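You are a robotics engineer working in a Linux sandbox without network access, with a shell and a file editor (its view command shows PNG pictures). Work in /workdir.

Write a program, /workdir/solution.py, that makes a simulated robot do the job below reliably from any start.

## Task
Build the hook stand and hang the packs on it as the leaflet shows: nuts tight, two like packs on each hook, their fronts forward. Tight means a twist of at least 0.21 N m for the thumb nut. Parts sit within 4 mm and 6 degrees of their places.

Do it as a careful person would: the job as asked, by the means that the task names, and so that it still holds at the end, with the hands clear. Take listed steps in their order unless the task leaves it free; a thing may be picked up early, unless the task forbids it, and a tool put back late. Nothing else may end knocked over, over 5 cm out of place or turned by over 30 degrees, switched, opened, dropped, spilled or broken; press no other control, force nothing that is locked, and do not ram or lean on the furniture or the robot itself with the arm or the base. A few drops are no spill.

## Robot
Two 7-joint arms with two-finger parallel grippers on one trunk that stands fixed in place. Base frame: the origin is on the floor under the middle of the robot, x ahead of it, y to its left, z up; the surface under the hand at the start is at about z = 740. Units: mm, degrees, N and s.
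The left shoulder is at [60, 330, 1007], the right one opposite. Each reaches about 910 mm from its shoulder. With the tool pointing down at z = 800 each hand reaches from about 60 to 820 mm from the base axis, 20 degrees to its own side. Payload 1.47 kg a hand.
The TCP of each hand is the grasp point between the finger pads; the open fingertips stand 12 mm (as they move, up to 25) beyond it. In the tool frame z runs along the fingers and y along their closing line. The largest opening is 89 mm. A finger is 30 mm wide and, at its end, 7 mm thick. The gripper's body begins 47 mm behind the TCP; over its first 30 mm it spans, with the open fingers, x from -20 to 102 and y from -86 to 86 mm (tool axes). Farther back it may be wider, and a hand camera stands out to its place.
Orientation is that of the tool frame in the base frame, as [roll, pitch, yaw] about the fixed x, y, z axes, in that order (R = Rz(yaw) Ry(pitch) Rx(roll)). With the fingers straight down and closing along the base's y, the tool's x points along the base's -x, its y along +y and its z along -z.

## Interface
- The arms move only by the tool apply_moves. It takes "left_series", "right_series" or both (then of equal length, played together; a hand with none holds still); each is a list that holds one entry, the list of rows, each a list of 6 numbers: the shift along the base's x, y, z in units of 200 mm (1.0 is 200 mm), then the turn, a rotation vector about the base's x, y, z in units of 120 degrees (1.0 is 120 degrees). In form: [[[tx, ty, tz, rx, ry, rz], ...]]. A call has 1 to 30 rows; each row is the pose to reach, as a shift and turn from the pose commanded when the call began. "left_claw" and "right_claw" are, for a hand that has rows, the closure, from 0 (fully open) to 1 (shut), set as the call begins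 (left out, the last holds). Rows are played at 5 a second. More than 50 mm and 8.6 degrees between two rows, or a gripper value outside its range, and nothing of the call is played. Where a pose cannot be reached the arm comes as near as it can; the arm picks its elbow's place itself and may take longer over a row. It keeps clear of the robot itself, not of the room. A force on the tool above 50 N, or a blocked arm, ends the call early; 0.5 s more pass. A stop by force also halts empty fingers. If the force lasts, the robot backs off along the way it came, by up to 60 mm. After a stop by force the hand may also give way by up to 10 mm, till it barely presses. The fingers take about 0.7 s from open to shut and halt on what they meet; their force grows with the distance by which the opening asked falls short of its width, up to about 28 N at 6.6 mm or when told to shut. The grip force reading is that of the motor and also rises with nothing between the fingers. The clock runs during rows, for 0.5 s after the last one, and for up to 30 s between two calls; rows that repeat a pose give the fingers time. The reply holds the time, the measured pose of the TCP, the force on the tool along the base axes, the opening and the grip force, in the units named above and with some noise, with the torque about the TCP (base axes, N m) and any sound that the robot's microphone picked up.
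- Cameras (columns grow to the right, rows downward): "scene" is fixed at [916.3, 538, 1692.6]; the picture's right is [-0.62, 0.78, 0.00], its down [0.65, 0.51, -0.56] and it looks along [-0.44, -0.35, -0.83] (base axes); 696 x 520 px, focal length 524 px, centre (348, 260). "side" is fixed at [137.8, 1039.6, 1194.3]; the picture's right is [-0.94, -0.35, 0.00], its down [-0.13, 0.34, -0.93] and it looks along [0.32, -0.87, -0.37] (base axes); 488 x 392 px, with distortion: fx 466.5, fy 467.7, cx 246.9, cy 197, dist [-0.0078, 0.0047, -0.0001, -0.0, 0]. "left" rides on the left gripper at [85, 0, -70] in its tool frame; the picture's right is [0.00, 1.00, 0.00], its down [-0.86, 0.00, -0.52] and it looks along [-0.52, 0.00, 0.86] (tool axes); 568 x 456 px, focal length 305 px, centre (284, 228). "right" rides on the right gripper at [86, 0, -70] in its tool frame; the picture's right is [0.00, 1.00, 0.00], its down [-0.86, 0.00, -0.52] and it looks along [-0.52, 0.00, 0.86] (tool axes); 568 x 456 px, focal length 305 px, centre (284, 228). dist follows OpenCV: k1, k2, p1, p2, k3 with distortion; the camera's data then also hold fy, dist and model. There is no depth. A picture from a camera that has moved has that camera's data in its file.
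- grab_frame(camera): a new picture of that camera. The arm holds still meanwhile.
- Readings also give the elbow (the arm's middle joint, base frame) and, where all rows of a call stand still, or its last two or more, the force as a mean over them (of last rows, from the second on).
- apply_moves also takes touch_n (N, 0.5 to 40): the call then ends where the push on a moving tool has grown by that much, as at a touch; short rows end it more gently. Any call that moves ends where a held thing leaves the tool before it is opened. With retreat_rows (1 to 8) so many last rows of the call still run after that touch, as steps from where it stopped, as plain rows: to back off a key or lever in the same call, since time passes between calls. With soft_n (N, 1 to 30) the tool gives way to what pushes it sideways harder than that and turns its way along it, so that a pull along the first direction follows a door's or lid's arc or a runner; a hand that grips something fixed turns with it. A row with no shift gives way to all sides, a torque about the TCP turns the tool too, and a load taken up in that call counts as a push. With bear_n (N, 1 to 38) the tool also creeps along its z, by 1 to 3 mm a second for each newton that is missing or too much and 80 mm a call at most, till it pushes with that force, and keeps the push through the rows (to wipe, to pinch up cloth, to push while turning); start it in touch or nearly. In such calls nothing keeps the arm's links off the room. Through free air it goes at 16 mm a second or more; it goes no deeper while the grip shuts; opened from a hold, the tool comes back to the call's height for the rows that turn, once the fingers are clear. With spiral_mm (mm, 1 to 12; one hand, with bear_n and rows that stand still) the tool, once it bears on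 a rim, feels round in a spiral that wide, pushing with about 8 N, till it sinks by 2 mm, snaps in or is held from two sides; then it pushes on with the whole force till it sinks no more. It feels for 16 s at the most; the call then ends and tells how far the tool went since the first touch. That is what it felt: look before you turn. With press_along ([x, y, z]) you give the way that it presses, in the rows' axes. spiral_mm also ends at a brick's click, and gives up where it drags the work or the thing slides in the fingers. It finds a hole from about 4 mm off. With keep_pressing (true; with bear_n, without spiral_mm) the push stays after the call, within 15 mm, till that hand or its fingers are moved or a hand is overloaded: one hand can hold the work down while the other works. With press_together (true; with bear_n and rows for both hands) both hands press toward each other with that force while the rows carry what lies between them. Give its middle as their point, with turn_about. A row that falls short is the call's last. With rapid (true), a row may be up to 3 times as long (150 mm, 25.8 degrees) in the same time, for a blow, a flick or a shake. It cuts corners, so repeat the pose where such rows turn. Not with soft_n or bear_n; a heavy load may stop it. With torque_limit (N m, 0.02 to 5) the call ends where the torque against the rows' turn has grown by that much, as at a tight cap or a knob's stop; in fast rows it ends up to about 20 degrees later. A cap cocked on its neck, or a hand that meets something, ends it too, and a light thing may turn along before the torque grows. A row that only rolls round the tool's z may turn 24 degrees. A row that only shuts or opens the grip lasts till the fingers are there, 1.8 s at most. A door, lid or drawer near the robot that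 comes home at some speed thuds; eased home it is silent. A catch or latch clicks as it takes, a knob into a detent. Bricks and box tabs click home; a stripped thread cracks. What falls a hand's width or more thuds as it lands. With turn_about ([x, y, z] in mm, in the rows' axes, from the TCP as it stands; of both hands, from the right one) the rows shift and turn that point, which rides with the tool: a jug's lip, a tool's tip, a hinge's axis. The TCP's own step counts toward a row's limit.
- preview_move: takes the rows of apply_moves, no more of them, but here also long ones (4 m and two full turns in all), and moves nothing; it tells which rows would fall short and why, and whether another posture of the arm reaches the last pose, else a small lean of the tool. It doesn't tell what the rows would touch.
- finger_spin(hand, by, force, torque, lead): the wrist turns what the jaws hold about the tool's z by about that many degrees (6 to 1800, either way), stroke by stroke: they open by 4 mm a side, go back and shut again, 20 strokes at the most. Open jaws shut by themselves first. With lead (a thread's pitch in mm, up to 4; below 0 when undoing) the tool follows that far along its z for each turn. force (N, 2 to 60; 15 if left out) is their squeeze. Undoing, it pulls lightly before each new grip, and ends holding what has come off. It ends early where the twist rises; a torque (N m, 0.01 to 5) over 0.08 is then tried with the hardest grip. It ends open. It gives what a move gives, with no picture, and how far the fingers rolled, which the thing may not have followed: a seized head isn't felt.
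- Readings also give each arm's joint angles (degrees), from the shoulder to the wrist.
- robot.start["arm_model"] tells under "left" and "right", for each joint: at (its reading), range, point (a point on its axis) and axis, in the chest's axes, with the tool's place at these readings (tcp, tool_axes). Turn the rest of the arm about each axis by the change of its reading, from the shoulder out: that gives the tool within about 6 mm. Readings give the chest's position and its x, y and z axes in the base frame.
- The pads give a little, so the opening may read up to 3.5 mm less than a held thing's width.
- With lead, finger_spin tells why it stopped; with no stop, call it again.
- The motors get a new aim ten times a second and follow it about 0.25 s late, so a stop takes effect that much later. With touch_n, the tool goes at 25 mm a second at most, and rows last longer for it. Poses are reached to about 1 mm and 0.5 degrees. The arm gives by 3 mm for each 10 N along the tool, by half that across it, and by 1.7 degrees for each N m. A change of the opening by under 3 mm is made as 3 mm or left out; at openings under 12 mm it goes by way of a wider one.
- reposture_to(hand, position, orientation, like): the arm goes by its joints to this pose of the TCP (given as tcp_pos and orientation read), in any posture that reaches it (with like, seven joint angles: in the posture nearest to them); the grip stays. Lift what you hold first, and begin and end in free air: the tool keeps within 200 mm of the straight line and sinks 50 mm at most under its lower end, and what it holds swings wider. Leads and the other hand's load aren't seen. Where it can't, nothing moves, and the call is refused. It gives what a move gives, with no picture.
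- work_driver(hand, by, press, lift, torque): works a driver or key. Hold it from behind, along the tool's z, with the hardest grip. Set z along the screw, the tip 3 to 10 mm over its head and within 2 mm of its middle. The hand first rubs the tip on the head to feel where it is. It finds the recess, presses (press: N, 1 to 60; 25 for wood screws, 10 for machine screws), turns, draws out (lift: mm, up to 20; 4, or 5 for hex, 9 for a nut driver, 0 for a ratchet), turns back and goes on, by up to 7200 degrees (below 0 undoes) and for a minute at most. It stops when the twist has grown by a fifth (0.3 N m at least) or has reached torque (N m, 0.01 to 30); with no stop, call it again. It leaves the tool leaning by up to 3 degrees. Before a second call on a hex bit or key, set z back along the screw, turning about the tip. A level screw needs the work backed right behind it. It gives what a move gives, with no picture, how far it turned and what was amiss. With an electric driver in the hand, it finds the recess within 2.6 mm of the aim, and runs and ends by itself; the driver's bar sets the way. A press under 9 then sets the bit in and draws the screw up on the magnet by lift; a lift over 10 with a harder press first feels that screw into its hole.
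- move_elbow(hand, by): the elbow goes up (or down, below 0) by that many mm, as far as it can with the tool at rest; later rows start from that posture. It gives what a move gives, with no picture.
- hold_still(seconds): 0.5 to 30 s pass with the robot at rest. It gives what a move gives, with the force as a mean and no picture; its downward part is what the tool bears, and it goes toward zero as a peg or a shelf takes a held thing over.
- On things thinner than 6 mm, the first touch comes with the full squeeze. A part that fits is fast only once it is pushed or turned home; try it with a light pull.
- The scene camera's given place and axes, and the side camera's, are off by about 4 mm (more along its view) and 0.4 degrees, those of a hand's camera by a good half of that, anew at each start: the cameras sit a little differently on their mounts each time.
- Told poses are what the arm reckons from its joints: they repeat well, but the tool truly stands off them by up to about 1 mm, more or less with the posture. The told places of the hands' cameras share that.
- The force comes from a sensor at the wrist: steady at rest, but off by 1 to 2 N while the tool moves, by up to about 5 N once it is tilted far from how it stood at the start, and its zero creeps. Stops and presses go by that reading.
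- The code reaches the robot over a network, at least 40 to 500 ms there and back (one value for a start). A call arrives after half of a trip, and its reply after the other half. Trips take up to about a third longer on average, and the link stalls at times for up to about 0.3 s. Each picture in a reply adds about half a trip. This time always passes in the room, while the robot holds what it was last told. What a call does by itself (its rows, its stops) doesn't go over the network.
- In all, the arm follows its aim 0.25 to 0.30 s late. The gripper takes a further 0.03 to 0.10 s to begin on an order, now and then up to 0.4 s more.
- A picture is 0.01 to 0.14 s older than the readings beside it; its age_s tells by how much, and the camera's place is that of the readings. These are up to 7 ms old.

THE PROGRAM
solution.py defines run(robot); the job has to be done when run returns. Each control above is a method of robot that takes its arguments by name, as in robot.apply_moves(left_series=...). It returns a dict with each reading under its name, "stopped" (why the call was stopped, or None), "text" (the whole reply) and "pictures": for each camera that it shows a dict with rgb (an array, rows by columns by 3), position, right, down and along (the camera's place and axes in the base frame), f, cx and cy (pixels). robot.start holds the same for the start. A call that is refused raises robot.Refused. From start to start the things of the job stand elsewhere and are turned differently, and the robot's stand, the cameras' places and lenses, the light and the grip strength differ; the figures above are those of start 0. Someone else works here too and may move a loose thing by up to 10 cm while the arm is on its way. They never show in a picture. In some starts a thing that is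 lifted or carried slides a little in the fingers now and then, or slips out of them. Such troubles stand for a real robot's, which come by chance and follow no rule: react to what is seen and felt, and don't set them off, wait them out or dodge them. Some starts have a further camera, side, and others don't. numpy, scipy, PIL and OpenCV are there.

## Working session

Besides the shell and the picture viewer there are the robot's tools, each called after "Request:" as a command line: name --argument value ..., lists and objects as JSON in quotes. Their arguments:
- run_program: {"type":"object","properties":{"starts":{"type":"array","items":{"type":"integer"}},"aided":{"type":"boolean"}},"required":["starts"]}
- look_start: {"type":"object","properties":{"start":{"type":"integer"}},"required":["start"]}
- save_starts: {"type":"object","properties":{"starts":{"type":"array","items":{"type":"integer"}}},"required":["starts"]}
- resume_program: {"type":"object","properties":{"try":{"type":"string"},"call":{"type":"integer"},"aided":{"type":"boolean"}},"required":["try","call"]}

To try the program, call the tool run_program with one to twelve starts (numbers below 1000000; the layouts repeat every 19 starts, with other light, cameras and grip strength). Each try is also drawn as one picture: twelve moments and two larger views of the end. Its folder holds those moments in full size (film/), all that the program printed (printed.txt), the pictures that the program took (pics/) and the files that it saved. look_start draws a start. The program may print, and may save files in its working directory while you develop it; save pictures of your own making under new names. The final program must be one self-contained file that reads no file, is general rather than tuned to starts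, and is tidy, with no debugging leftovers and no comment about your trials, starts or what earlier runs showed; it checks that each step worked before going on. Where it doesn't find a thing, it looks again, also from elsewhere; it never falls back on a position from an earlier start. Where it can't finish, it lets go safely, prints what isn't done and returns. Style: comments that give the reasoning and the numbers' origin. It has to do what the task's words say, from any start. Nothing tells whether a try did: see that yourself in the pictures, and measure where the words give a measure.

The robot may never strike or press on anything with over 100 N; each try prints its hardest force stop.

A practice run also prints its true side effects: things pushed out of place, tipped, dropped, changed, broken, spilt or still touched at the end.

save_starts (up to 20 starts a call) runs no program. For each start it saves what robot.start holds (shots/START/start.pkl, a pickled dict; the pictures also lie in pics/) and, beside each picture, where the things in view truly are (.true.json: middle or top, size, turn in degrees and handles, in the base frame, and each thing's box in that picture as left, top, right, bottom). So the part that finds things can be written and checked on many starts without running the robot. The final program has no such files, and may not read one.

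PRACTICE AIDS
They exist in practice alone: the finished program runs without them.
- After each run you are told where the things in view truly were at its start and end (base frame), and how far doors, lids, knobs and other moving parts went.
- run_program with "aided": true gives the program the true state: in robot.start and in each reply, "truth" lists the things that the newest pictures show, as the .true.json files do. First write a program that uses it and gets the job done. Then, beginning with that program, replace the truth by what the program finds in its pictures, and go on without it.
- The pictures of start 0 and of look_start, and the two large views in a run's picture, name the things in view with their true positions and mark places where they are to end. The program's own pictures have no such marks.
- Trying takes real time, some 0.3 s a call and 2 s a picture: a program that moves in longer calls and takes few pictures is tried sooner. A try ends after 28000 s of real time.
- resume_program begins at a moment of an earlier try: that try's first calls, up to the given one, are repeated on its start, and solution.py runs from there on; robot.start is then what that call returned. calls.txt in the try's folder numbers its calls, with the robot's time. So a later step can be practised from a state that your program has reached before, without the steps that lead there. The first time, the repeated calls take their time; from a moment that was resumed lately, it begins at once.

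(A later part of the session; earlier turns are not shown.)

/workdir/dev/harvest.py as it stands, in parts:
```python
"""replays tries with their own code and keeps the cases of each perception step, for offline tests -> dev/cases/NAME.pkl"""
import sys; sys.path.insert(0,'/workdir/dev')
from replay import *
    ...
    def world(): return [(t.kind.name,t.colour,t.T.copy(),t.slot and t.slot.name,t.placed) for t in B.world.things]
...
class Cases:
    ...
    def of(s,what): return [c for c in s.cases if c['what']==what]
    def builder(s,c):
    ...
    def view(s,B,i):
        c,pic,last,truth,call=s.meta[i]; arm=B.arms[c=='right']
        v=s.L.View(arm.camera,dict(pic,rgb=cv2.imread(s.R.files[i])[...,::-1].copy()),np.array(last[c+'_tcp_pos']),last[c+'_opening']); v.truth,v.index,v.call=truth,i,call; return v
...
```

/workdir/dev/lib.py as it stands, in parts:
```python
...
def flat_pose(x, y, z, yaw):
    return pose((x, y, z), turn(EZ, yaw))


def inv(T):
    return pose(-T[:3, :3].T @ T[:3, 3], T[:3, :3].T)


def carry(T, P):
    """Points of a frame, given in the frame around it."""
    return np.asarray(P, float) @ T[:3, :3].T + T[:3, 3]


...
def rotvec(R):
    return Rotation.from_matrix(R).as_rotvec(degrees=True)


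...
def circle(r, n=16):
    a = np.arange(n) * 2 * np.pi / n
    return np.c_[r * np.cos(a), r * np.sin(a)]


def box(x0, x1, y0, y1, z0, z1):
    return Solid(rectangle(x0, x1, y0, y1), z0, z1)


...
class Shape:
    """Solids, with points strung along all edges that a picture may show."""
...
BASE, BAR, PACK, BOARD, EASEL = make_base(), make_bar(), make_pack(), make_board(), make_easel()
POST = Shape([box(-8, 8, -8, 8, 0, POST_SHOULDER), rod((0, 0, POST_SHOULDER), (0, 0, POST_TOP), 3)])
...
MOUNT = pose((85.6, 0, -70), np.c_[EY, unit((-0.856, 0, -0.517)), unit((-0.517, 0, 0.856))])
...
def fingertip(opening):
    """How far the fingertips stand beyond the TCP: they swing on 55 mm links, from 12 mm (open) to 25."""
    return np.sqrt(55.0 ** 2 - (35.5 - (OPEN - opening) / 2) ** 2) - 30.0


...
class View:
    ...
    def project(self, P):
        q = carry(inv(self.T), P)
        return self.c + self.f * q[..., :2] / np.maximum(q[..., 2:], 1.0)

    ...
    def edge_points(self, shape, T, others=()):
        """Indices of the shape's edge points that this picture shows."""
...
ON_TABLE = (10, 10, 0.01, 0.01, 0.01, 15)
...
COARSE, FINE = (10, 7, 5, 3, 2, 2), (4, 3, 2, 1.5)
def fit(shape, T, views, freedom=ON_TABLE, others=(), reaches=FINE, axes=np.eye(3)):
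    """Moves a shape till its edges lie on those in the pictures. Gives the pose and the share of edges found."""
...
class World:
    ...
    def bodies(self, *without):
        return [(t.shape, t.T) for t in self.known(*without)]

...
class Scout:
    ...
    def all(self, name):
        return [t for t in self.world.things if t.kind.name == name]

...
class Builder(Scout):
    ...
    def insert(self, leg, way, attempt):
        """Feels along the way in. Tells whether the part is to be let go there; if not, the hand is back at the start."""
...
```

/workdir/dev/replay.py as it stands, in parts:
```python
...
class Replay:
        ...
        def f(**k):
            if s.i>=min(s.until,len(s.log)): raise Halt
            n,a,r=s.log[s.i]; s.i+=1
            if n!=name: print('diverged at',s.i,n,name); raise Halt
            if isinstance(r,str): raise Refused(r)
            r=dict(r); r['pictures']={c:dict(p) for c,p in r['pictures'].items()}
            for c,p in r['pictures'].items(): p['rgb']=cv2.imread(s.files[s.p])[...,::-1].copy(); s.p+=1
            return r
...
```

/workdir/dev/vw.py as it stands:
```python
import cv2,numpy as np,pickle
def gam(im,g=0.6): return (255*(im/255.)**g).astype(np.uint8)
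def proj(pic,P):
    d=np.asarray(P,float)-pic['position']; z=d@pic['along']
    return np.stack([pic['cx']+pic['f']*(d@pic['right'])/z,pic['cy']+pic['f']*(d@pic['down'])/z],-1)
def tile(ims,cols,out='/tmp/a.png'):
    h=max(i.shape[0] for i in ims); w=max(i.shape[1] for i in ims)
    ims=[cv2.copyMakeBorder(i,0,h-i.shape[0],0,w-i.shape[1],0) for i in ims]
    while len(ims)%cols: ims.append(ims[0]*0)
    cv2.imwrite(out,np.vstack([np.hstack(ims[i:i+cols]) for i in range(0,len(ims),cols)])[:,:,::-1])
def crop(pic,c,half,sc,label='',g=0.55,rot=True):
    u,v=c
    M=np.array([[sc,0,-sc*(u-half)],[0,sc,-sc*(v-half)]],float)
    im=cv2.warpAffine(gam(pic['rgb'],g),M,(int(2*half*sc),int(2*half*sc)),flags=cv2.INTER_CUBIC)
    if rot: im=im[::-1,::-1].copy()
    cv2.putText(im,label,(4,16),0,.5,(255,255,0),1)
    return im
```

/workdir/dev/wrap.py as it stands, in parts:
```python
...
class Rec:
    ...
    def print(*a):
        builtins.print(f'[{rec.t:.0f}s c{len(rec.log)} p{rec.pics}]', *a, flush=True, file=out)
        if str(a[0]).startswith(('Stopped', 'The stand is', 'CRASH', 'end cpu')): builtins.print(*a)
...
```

```bash
cd /workdir && cat > /tmp/t4.py <<'EOF'
import sys; sys.path.insert(0,'/workdir/dev')
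from harvest import *
import lib as L
from lib import *
from vw import *
np.set_printoptions(suppress=True,linewidth=200)
C=Cases('022_start107',L); ims=[]
for c in [C.of('locate')[0],C.of('locate')[2]]:
    B=C.builder(c); D=inv(MOUNT)@c['mounts']['left']; print(D[:3,3].round(1),rotvec(D[:3,:3]).round(2))
    vs=[C.view(B,i) for i in (28,29,30,31,32,36,37,38,39)]; board=B.all('board')[0]
    print('board',board.T[:3,3].round(1),[ (lambda f:(f[0][:2,3].round(1),round(f[1],2)))(fit(BOARD,board.T,[v],ON_TABLE,B.world.bodies(board),COARSE[2:])) for v in vs], fit(BOARD,board.T,vs,ON_TABLE,B.world.bodies(board),COARSE[2:])[1])
    for v in vs[:3]:
        im=gam(v.rgb,.7).copy(); im=cv2.resize(im,None,fx=3,fy=3,interpolation=cv2.INTER_CUBIC)
        for sh,T in ((POST,flat_pose(705,300,748,-90)),(POST,flat_pose(705,230,748,-90)),(BOARD,board.T)):
            for uv in v.project(carry(T,sh.P[v.edge_points(sh,T)]))[::2]: cv2.circle(im,np.int32((uv*3+1).round()),1,(255,0,0),-1)
        u,w=np.int32(v.project(np.array([705,300,830]))*3); u=np.clip(u,300,1400); w=np.clip(w,380,980); ims.append(im[w-380:w+380,u-300:u+300])
tile(ims,3)
EOF
python /tmp/t4.py
```

```text
[ 0.8  1.8 -2.1] [ 0.18 -0.19  0.5 ]
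board [704.7 263.3 740. ] [(array([704.3, 264.7]), np.float32(0.77)), (array([704.9, 265.1]), np.float32(0.74)), (array([703.8, 267.8]), np.float32(0.42)), (array([705.4, 264.6]), np.float32(0.67)), (array([706.2, 264.6]), np.float32(0.84)), (array([705.2, 264.4]), np.float32(0.52)), (array([704.7, 261.7]), np.float32(0.71)), (array([704.8, 264.6]), np.float32(0.8)), (array([705.1, 265.1]), np.float32(0.69))] 0.5460437
[-2.4  2.4 -2.2] [0.19 0.25 0.21]
board [704.9 263.6 740. ] [(array([705.9, 264.5]), np.float32(0.74)), (array([704.1, 266.1]), np.float32(0.71)), (array([706.1, 264.1]), np.float32(0.34)), (array([704.6, 265.7]), np.float32(0.7)), (array([704.7, 264.3]), np.float32(0.84)), (array([705.4, 265.5]), np.float32(0.56)), (array([705.7, 262.6]), np.float32(0.83)), (array([706.4, 265.1]), np.float32(0.79)), (array([704.3, 266.2]), np.float32(0.68))] 0.41331527
```

View /tmp/a.png

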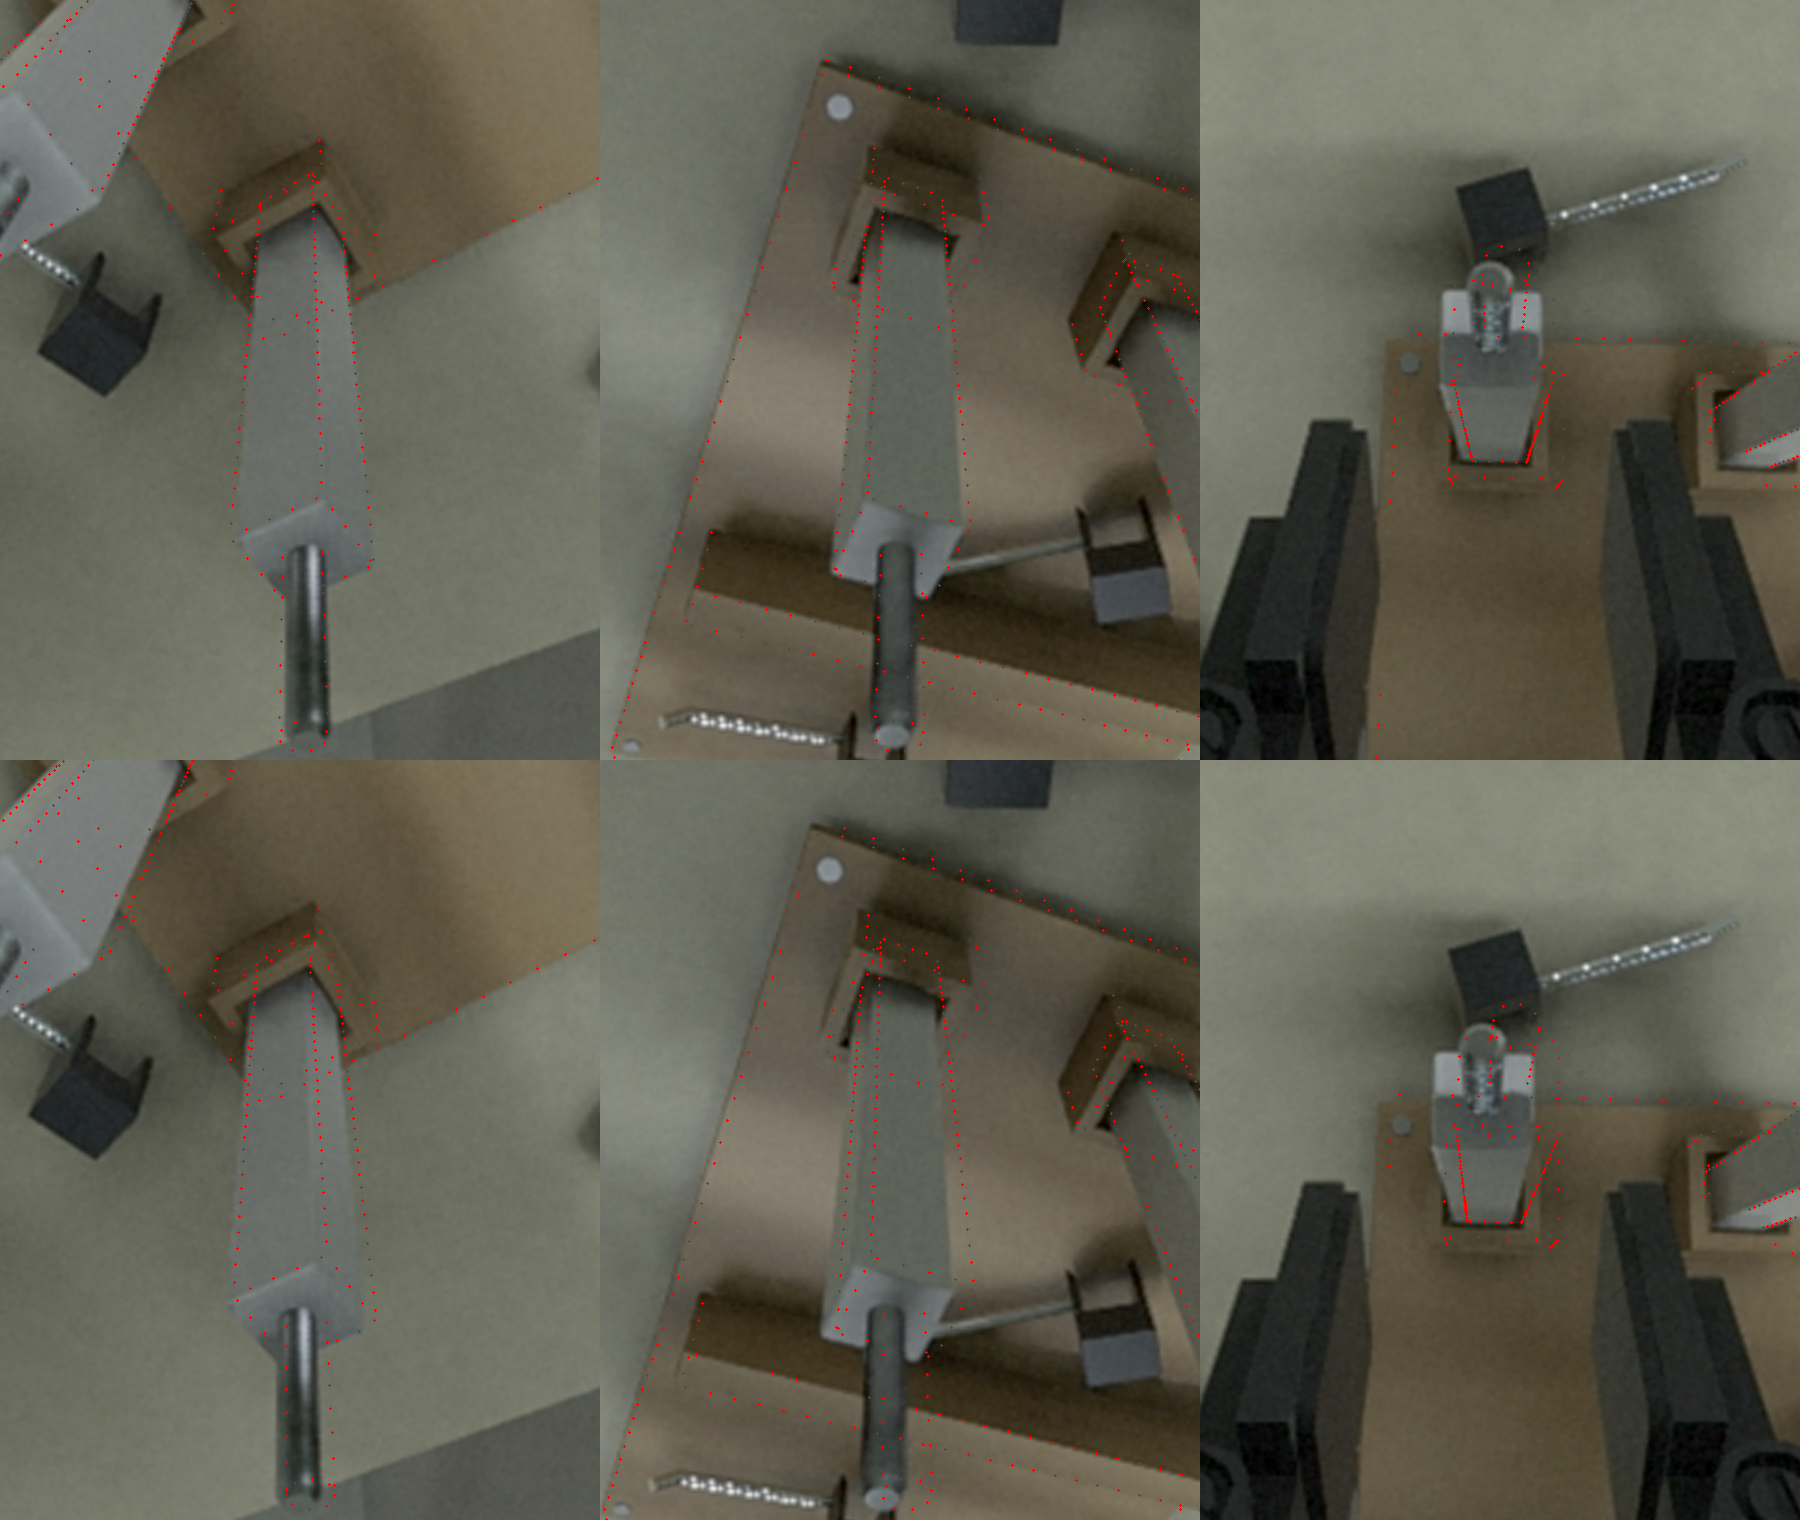

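```bash
cd /workdir && cat > /tmp/t5.py <<'EOF'
import sys; sys.path.insert(0,'/workdir/dev')
from harvest import *
import lib as L
from lib import *
from vw import *
np.set_printoptions(suppress=True,linewidth=200)
ims=[]
for name in ['022_start107','022_start102']:
  C=Cases(name,L); c=C.cases[-1]; B=C.builder(c)
  for i in (3,13):
    v=C.view(B,i); im=cv2.resize(gam(v.rgb,.45),None,fx=3,fy=3,interpolation=cv2.INTER_CUBIC)
    y=v.opening/2; tip=fingertip(v.opening)
    sh=Shape([box(-15,15,y,y+7,tip-43,tip),box(-15,15,-y-7,-y,tip-43,tip)],step=1.5)
    for uv in v.project(carry(v.tool,sh.P)): cv2.circle(im,np.int32((uv*3+1).round()),1,(255,0,0),-1)
    ims.append(np.hstack([im[800:,150:600],im[800:,1100:1550]])); print(v.opening,v.f)
tile(ims,2)
EOF
python /tmp/t5.py
```

```text
88.7 304.8
88.7 304.8
88.8 304.8
88.8 304.8
```

View /tmp/a.png

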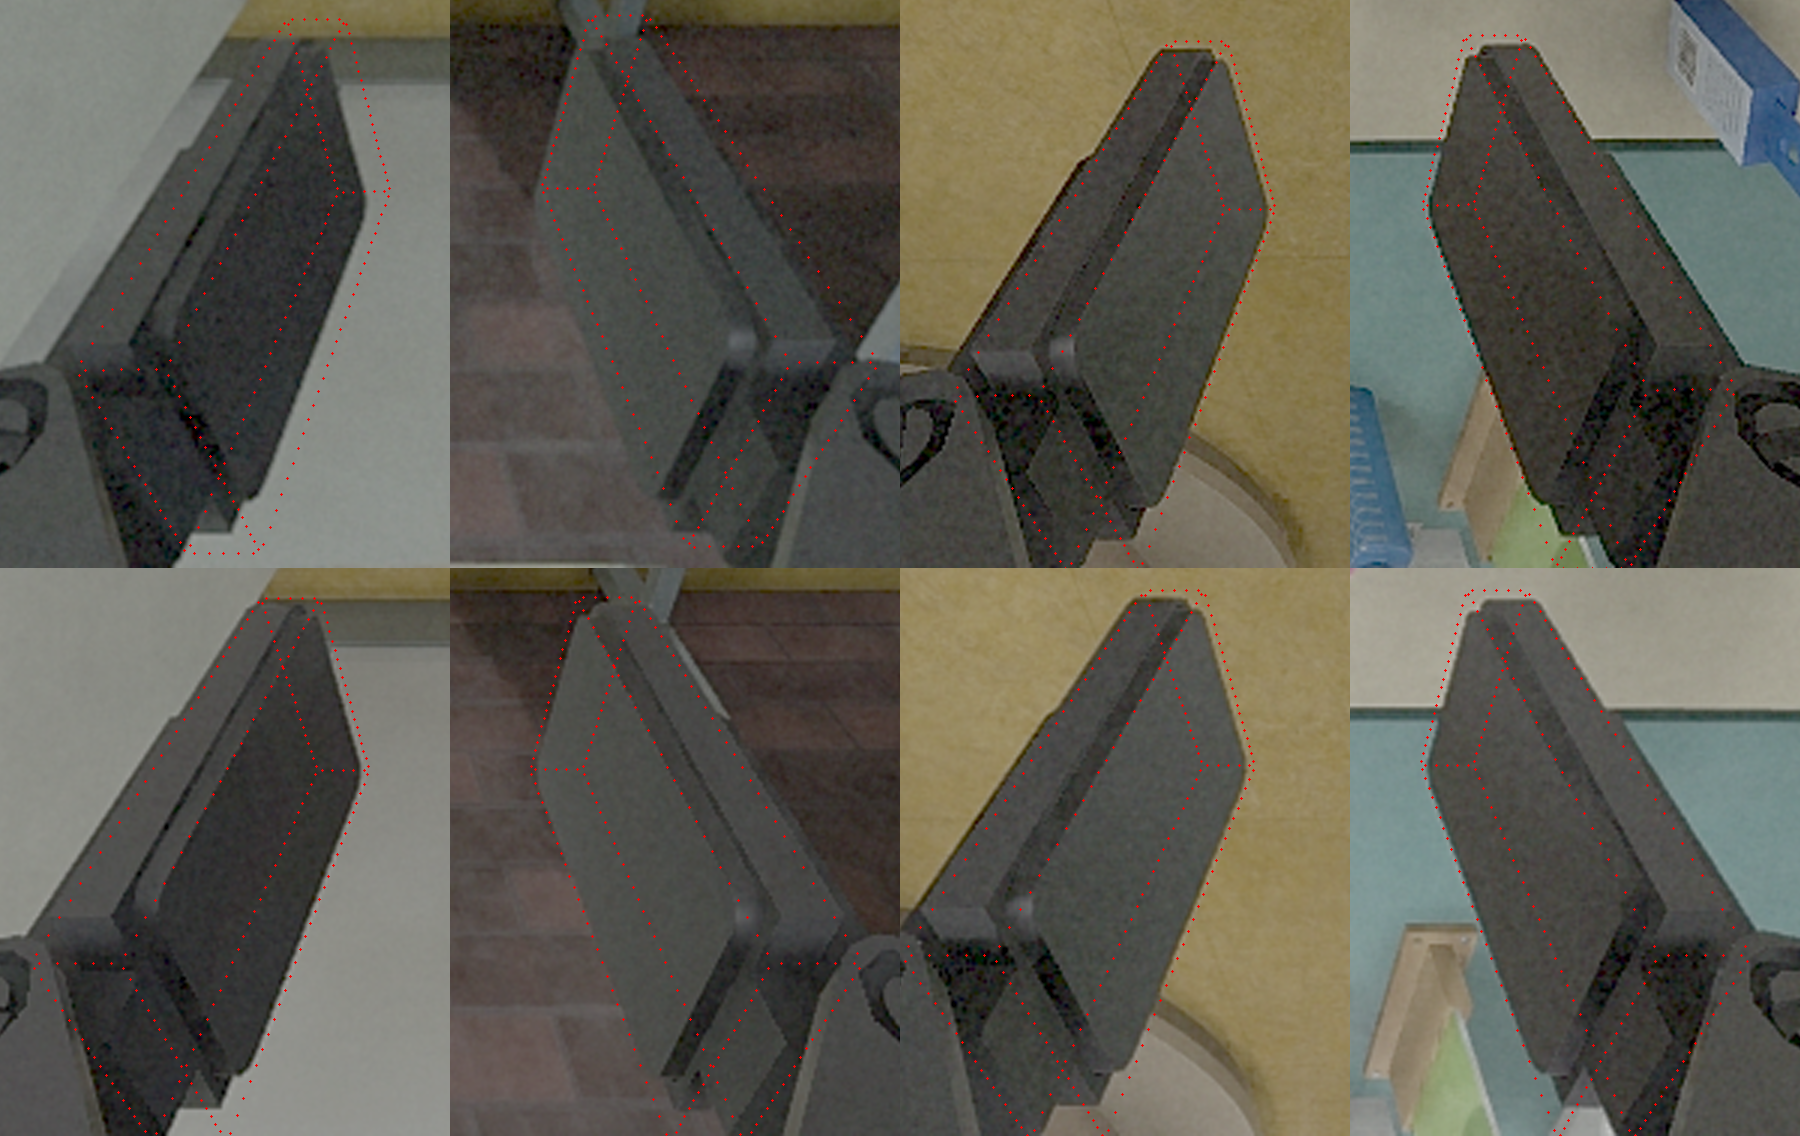

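```bash
cd /workdir && wc -l src/*.py && cat src/a_geom.py src/b_parts.py
```

```text
   216 src/a_geom.py
   182 src/b_parts.py
   167 src/c_fit.py
   387 src/d_find.py
   211 src/e_arm.py
   628 src/f_plan.py
   307 src/g_scout.py
   371 src/h_build.py
  2469 total
import itertools

import cv2
import numpy as np
from scipy import ndimage
from scipy.spatial.transform import Rotation

EX, EY, EZ = np.eye(3)


# ---------------------------------------------------------------- poses (4 x 4 matrices, mm, degrees)

def turn(axis, degrees):
    return Rotation.from_rotvec(np.asarray(axis, float) * degrees, degrees=True).as_matrix()


def pose(p=(0, 0, 0), R=None):
    T = np.eye(4)
    T[:3, 3] = p
    if R is not None:
        T[:3, :3] = R
    return T


def flat_pose(x, y, z, yaw):
    return pose((x, y, z), turn(EZ, yaw))


def inv(T):
    return pose(-T[:3, :3].T @ T[:3, 3], T[:3, :3].T)


def carry(T, P):
    """Points of a frame, given in the frame around it."""
    return np.asarray(P, float) @ T[:3, :3].T + T[:3, 3]


def shifted(T, d):
    return pose(T[:3, 3] + d, T[:3, :3])


def turned(T, R, about):
    return pose(about + R @ (T[:3, 3] - about), R @ T[:3, :3])


def rotvec(R):
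    return Rotation.from_matrix(R).as_rotvec(degrees=True)


def from_rotvec(v):
    return Rotation.from_rotvec(v, degrees=True).as_matrix()


def norm(v):
    return np.linalg.norm(v, axis=-1)


def unit(v):
    v = np.asarray(v, float)
    return v / np.maximum(norm(v)[..., None], 1e-9)


def wrap(a, period=360.0):
    return (a + period / 2) % period - period / 2


def heading(v):
    return np.degrees(np.arctan2(v[1], v[0]))


def angle(a, b):
    return np.degrees(np.arccos(np.clip(unit(a) @ unit(b), -1, 1)))


def yaw_of(T):
    return heading(T[:3, 0])


def tilt_of(T):
    return angle(T[:3, 2], EZ)


def apart(A, B):
    """Distance and angle between two poses."""
    return norm(A[:3, 3] - B[:3, 3]), norm(rotvec(A[:3, :3] @ B[:3, :3].T))


def between(A, B, share):
    return pose(A[:3, 3] + share * (B[:3, 3] - A[:3, 3]), from_rotvec(share * rotvec(B[:3, :3] @ A[:3, :3].T)) @ A[:3, :3])


def line(corners, mm, degrees=8.0):
    """Poses in even steps from the first corner (left out) through the others."""
    poses = []
    for A, B in zip(corners, corners[1:]):
        n = int(max(1, *np.ceil(np.array(apart(A, B)) / (mm, degrees))))
        poses += [between(A, B, i / n) for i in range(1, n + 1)]
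    return poses


# ---------------------------------------------------------------- shapes

class Solid:
    """A convex prism: a counter-clockwise outline drawn out from z0 to z1, in the frame T."""

    def __init__(self, outline, z0, z1, T=np.eye(4), smooth=False):
        outline = np.asarray(outline, float)
        n = len(outline)
        side = unit(np.roll(outline, -1, 0) - outline)
        normals = np.vstack([np.c_[side[:, 1], -side[:, 0], np.zeros(n)], -EZ, EZ])
        self.V = carry(T, np.vstack([np.c_[outline, np.full(n, z)] for z in (z0, z1)]))
        self.N = normals @ T[:3, :3].T
        self.D = (self.V @ self.N.T).max(0)
        # An edge is (corner, corner, face, face, only seen as an outline).
        self.edges = []
        for i in range(n):
            j = (i + 1) % n
            self.edges += [(i, j, i, n, False), (n + i, n + j, i, n + 1, False), (j, n + j, i, j, smooth)]

    def distance(self, P):
        """Lower bound of the distance of points from the solid; below 0 inside."""
        return (P @ self.N.T - self.D).max(-1)

    def entry(self, origin, rays, grow=0.0):
        """Where rays enter the solid, in units of their length; inf where they miss."""
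        room = self.D + grow - self.N @ origin
        rate = rays @ self.N.T
        rate = np.where(np.abs(rate) < 1e-9, 1e-9, rate)
        t = room / rate
        near = np.where(rate < 0, t, 0.0).max(-1)
        far = np.where(rate > 0, t, np.inf).min(-1)
        return np.where(near < far, near, np.inf)


def rectangle(x0, x1, y0, y1):
    return [(x0, y0), (x1, y0), (x1, y1), (x0, y1)]


def circle(r, n=16):
    a = np.arange(n) * 2 * np.pi / n
    return np.c_[r * np.cos(a), r * np.sin(a)]


def box(x0, x1, y0, y1, z0, z1):
    return Solid(rectangle(x0, x1, y0, y1), z0, z1)


def rod(a, b, r):
    a, b = np.asarray(a, float), np.asarray(b, float)
    z = unit(b - a)
    x = unit(np.cross(z, np.eye(3)[np.argmin(np.abs(z))]))
    return Solid(circle(r), 0, norm(b - a), pose(a, np.c_[x, np.cross(z, x), z]), smooth=True)


def drawn(outline, T):
    """Edges of an outline that lies in a face (the x-y plane of T): a print or the rim of a hole."""
    P = carry(T, np.c_[np.asarray(outline, float), np.zeros(len(outline))])
    return [(a, b, T[:3, 2], T[:3, 2], False) for a, b in zip(P, np.roll(P, -1, 0))]


class Shape:
    """Solids, with points strung along all edges that a picture may show."""

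    def __init__(self, solids, lines=(), step=2.0, plain=()):
        self.solids = list(solids) + list(plain)
        self.V = np.vstack([s.V for s in self.solids])
        self.low, self.high = self.V.min(0), self.V.max(0)
        self.middle = (self.low + self.high) / 2
        self.radius = norm(self.V - self.middle).max()
        self.N, self.D = np.vstack([s.N for s in self.solids]), np.concatenate([s.D for s in self.solids])
        self.first_faces = np.cumsum([0] + [len(s.D) for s in self.solids[:-1]])
        # For clearances: points on every edge, 4 mm apart at the most.
        self.hull = np.unique(np.vstack([np.linspace(s.V[a], s.V[b], 2 + int(norm(s.V[a] - s.V[b]) / 4))
                                         for s in self.solids for a, b, *_ in s.edges]).round(1), axis=0)
        edges = [(s.V[a], s.V[b], s.N[f], s.N[g], smooth, s) for s in solids for a, b, f, g, smooth in s.edges]
        rows = []
        for a, b, f, g, smooth, own in edges + [edge + (None,) for edge in lines]:
            n = max(1, int(round(norm(b - a) / step)))
            P = a + np.outer((np.arange(n) + 0.5) / n, b - a)
            keep = np.ones(n, bool)
            for other in self.solids if own else ():
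                # Where two solids are joined there is no edge.
                if other is not own:
                    keep &= (other.distance(P + 0.2 * f) > 0.01) & (other.distance(P + 0.2 * g) > 0.01)
            rows += [np.r_[p, unit(b - a), f, g, smooth] for p in P[keep]]
        rows = np.array(rows).reshape(-1, 13)
        self.P, self.T, self.F, self.G = (rows[:, i:i + 3] for i in (0, 3, 6, 9))
        self.smooth = rows[:, 12] > 0

    def distance(self, P):
        return np.maximum.reduceat(P @ self.N.T - self.D, self.first_faces, -1).min(-1)

    def entry(self, T, origin, rays, grow=0.0):
        """As Solid.entry, for the shape standing at T."""
        o, rays = carry(inv(T), origin), rays @ T[:3, :3]
        t = np.full(len(rays), np.inf)
        near = norm(np.cross(self.middle - o, unit(rays))) < self.radius + 2 * max(grow, 0)
        if near.any():
            t[near] = np.min([s.entry(o, rays[near], grow) for s in self.solids], 0)
        return t


def gap(a, A, b, B, enough):
    """The distance between the shapes a and b at the poses A and B, or enough if it is more than that."""
    M = inv(B) @ A
    if norm(carry(M, a.middle) - b.middle) < a.radius + b.radius + enough:
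        for one, other, M in ((a, b, M), (b, a, inv(M))):
            P, near = carry(M, one.hull), max(enough, 0)
            P = P[((P > other.low - near) & (P < other.high + near)).all(1)]
            if len(P):
                enough = min(enough, other.distance(P).min())
    return enough


def lowest(shape, T):
    return (shape.V @ T[2, :3]).min() + T[2, 3]


# ---------------------------------------------------------------- the parts
# Sizes were measured in hand-camera pictures. In each part's frame z is up from its foot and -y is its front.

TABLE = 740.0
PLATE = 6.8                      # top of the base plate, on which the posts stand
SOCKET_X, SOCKET_Y, SOCKET_TOP = 146.0, 45.0, 39.0
POST_SHOULDER, POST_TOP = 127.5, 159.0
BAR_TOP = 20.0
HOOK_X = (-99.0, -33.0, 33.0, 99.0)            # middles between the bar's pairs of ribs
SADDLE_ROOF, SADDLE_TOP = 19.3, 32.0
WIRE = np.array([(0, -11.5, 6.3), (0, -71.0, 8.3), (0, -80.5, 13.5)])    # root, bend and tip
WIRE_R = 2.5
SAG = 3.5                        # degrees by which a loaded hook tips forward, from the saddle's play on the bar
NUT_TOP = 18.0
PACK_BOX, PACK_HOLE, HOLE_R = 70.0, 85.7, 6.0
COLOURS = ('pink', 'yellow', 'blue', 'purple')
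ROWS = (-23.0, -63.0)            # the two rows of packs, from the bar's middle, as the leaflet's view from above has them
BOARD_TOP, HOLDER_X, RAIL_Y, RAIL_TOP = 8.0, 35.0, -135.0, 36.0

FACING_FRONT = np.c_[EX, EZ, -EY]              # a frame whose x-y plane is a front face
LEAFLET = pose(R=turn(EX, 60))                 # the sheet's plane on its easel
LEAFLET_LABEL = rectangle(48, 155, 19, 34)     # the base's label in the view from above, which is drawn to half size
BASE_LABEL = rectangle(-110, 110, -65, -35.2)
PACK_BACK = np.array([(-25.9, 10.9, 0), (25.9, 10.9, 0), (25.9, 10.9, PACK_BOX), (-25.9, 10.9, PACK_BOX)])


def make_base():
    solids = [box(-161.3, 161.3, -69.5, 69.5, 3, PLATE)]
    lines = drawn(BASE_LABEL, pose((0, 0, PLATE)))
    for x in (-SOCKET_X, SOCKET_X):
        solids.append(box(x - 12.5, x + 12.5, SOCKET_Y - 12.5, SOCKET_Y + 12.5, PLATE, SOCKET_TOP))
        lines += drawn(rectangle(-10.4, 10.4, -10.4, 10.4), pose((x, SOCKET_Y, SOCKET_TOP)))
    return Shape(solids, lines, 3.0)


def make_bar():
    solids = [box(-154, 154, -7.9, 7.9, 0, BAR_TOP)]
    lines = []
    for x in (-SOCKET_X, SOCKET_X):
        lines += drawn(rectangle(-3.5, 3.5, -3.5, 3.5), pose((x, 0, BAR_TOP)))
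    for middle, side in itertools.product(HOOK_X, (-14.5, 14.5)):
        x = middle + side
        rib = [(x - 2.9, BAR_TOP), (x + 2.9, BAR_TOP), (x + 1.1, 24.2), (x - 1.1, 24.2)]
        solids.append(Solid(rib, -7.9, 7.9, pose(R=FACING_FRONT)))
    return Shape(solids, lines, 2.5)


def make_saddle():
    return [box(-9.9, 9.9, -11.4, 11.4, SADDLE_ROOF, 31.7),
            box(-9.9, 9.9, -11.4, -8.6, 0, SADDLE_ROOF), box(-9.9, 9.9, 8.6, 11.4, 0, SADDLE_ROOF)]


def make_pack():
    lines = []
    for side in (0, 180):
        lines += drawn(circle(HOLE_R) + (0, PACK_HOLE), pose(R=turn(EZ, side)) @ pose((0, -1, 0), FACING_FRONT))
    return Shape([box(-25.9, 25.9, -10.9, 10.9, 0, PACK_BOX), box(-18.9, 18.9, -1, 1, PACK_BOX, 98.5)], lines)


def make_board():
    """The fixed board on which the posts come, with their two holders, a rail and two pins."""
    solids = [box(-68, 148, -260, 30, 0, BOARD_TOP), box(-58, 138, RAIL_Y - 7.5, RAIL_Y + 7.5, BOARD_TOP, RAIL_TOP)]
    solids += [box(x - 15, x + 15, -15, 15, BOARD_TOP, RAIL_TOP) for x in (-HOLDER_X, HOLDER_X)]
    return Shape(solids, step=4.0, plain=[rod((108, y, BOARD_TOP), (108, y, 18), 2.5) for y in (0, -62)])


def make_easel():
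    body = Solid([(2, 0), (200, 0), (165, 277), (160, 277)], -210, 210, pose(R=np.c_[EY, EZ, EX]))
    lines = sum((drawn(r, LEAFLET) for r in (rectangle(-210, 210, 7, 320), rectangle(22, 181, 17, 85.5), LEAFLET_LABEL)), [])
    return Shape([], lines, 6.0, plain=[body])


BASE, BAR, PACK, BOARD, EASEL = make_base(), make_bar(), make_pack(), make_board(), make_easel()
POST = Shape([box(-8, 8, -8, 8, 0, POST_SHOULDER), rod((0, 0, POST_SHOULDER), (0, 0, POST_TOP), 3)])
SADDLE = Shape(make_saddle(), step=1.5)
# The bright wire mirrors its surroundings, and its edges are only steady from close by.
HOOK = Shape(make_saddle(), step=1.5, plain=[rod(a, b, WIRE_R) for a, b in zip(WIRE, WIRE[1:])])
NEAR_HOOK = Shape(HOOK.solids, step=1.5)
NUT = Shape([rod((0, 0, 5), (0, 0, NUT_TOP), 13.5), rod((0, 0, 0), (0, 0, 5), 9)],
            drawn(circle(3.2, 12), pose((0, 0, NUT_TOP))) + drawn(circle(3.2, 12), pose(R=turn(EX, 180))), 1.5)


def lying(up):
    """The axes of a thing that lies with this one of its own pointing up."""
    return from_rotvec(unit(np.cross(up, EZ) + 1e-6 * EX) * angle(up, EZ))


class Kind:
    """A sort of thing.

    marked: its solids that bear the colour it is sought by; ups: the axes that may point up when it lies at rest;
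    folds: how often its outline repeats round z; alike: how often the part itself does;
    spots: (points, their face's normal, +1 if they have the colour or -1 if not), which tell its sides apart.
    """

    def __init__(self, name, shape, marked, ups, folds=1, alike=1, spots=()):
        self.name, self.shape, self.marked, self.spots = name, shape, marked, spots
        self.loose = len(ups) > 1
        V = np.vstack([s.V for s in marked])
        self.middle = (V.min(0) + V.max(0)) / 2
        self.radius = norm(V - self.middle).max()
        self.rests = [lying(up) for up in ups]
        self.twins = [pose(R=turn(EZ, 360 * i / folds)) for i in range(folds)]
        self.alike = [pose(R=turn(EZ, 360 * i / alike)) for i in range(alike)]

    def resting(self, R, xy, level):
        """The pose with these axes that lies on the level, its middle over xy."""
        return pose(np.r_[xy - (R @ self.middle)[:2], level - self.loose * (self.shape.V @ R[2]).min()], R)

    def differ(self, A, B):
        """How far apart two poses look: mm at the middle, and degrees."""
        return norm(carry(A, self.middle) - carry(B, self.middle)), min(apart(A @ S, B)[1] for S in self.twins)


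# The bar's ribs are white. A pack's front has its full colour round a white disc, and its back is pale.
RIB_SPOTS = [([(x + d, y, z) for x in HOOK_X for d in (-14.5, 14.5)], normal, sign)
             for y, z, normal, sign in ((0, 22, EZ, -1), (0, 0, -EZ, 1), (-8, 8, -EY, 1), (8, 8, EY, 1))]
FACE_SPOTS = [(list(itertools.product((-21, -18, 18, 21), [11 * side], (18, 48, 52, 55))), side * EY, -side) for side in (-1, 1)]
POST_SPOTS = [([8 * n + z * EZ for z in (30, 65, 100)], n, 1) for n in (EX, EY, -EX, -EY)]
KINDS = {k.name: k for k in (
    Kind('base', BASE, [Solid(BASE_LABEL, PLATE - 0.5, PLATE)], [EZ]),
    Kind('board', BOARD, BOARD.solids[:4], [EZ]),
    Kind('easel', EASEL, [Solid(LEAFLET_LABEL, -0.5, 0, LEAFLET)], [EZ]),
    Kind('post', POST, POST.solids[:1], [EZ, EX], 4, 4, POST_SPOTS),
    Kind('bar', BAR, BAR.solids[:1], [EZ, -EZ, EY], 2, 2, RIB_SPOTS),
    Kind('nut', NUT, NUT.solids, [EZ, -EZ, EX], 12, 12),
    Kind('hook', HOOK, HOOK.solids[:3], [EZ, -EZ, EX, -EY], 2),
    Kind('pack', PACK, PACK.solids, [EZ, EY, -EY, EX, -EX], 2, 1, FACE_SPOTS))}
STOCK = {('board', 'wood'): 1, ('base', 'green'): 1, ('bar', 'green'): 1, ('easel', 'green'): 1,
         **{('pack', colour): 2 for colour in COLOURS}, ('hook', 'dark'): 4, ('nut', 'dark'): 2, ('post', 'grey'): 2}


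class Thing:
    def __init__(self, kind, colour, T):
        self.kind, self.shape, self.colour, self.T = kind, kind.shape, colour, T
        self.slot = None         # the slot that it is in, well seated or not
        self.placed = False      # whether it has been seen to sit as it should
        self.seen_by = None      # the arm that has measured it; the two arms reckon about 1.5 mm apart

    def __str__(self):
        return f'{self.colour} pack' if self.shape is PACK else self.kind.name

    @property
    def middle(self):
        return carry(self.T, self.kind.middle)


# ---------------------------------------------------------------- the hand (tool frame)

OPEN = 89.0
DOWN = np.diag([-1.0, 1.0, -1.0])
# The hand camera's nominal place; the columns are the picture's right, down and along.
MOUNT = pose((85.6, 0, -70), np.c_[EY, unit((-0.856, 0, -0.517)), unit((-0.517, 0, 0.856))])
HANDS = {}


def fingertip(opening):
    """How far the fingertips stand beyond the TCP: they swing on 55 mm links, from 12 mm (open) to 25."""
    return np.sqrt(55.0 ** 2 - (35.5 - (OPEN - opening) / 2) ** 2) - 30.0


def hand_shape(opening):
    """Fingers, links, body, camera and wrist, as measured with the other hand's camera."""
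    w = int(round(opening))
    if w not in HANDS:
        tip, y = fingertip(w), w / 2
        knuckle = (np.interp(w, (0, 18, 56, 89), (52, 60, 76, 87)), np.interp(w, (0, 18, 56, 89), (-40, -43, -55, -68)))
        link = [(y + 1, tip - 43), (min(y, 30), -60), (50, -86), (knuckle[0], knuckle[1] - 6), knuckle, (y + 13, tip - 42)]
        link = cv2.convexHull(np.float32(link))[:, 0]
        solids = []
        for side in (0, 180):
            T = pose(R=turn(EZ, side))
            solids += [Solid(rectangle(-15, 15, y, y + 7), tip - 43, tip, T),
                       Solid(rectangle(-15, 15, y + 7, y + 13), tip - 43, tip - 13, T),
                       Solid(link, -14, 14, T @ pose(R=np.c_[EY, EZ, EX]))]
        solids += [Solid([(-38, -150), (38, -150), (27, -47), (-27, -47)], -53, 53, pose(R=FACING_FRONT)),
                   box(-57, -30, -27, 27, -120, -80), Solid(circle(52, 8), -260, -150),
                   Solid([(35, -130), (103, -88), (103, -54), (72, -54), (35, -115)], -16, 16, pose(R=FACING_FRONT))]
        HANDS[w] = Shape(solids, step=4.0), Shape(solids[:7], step=50.0)
    return HANDS[w]
```

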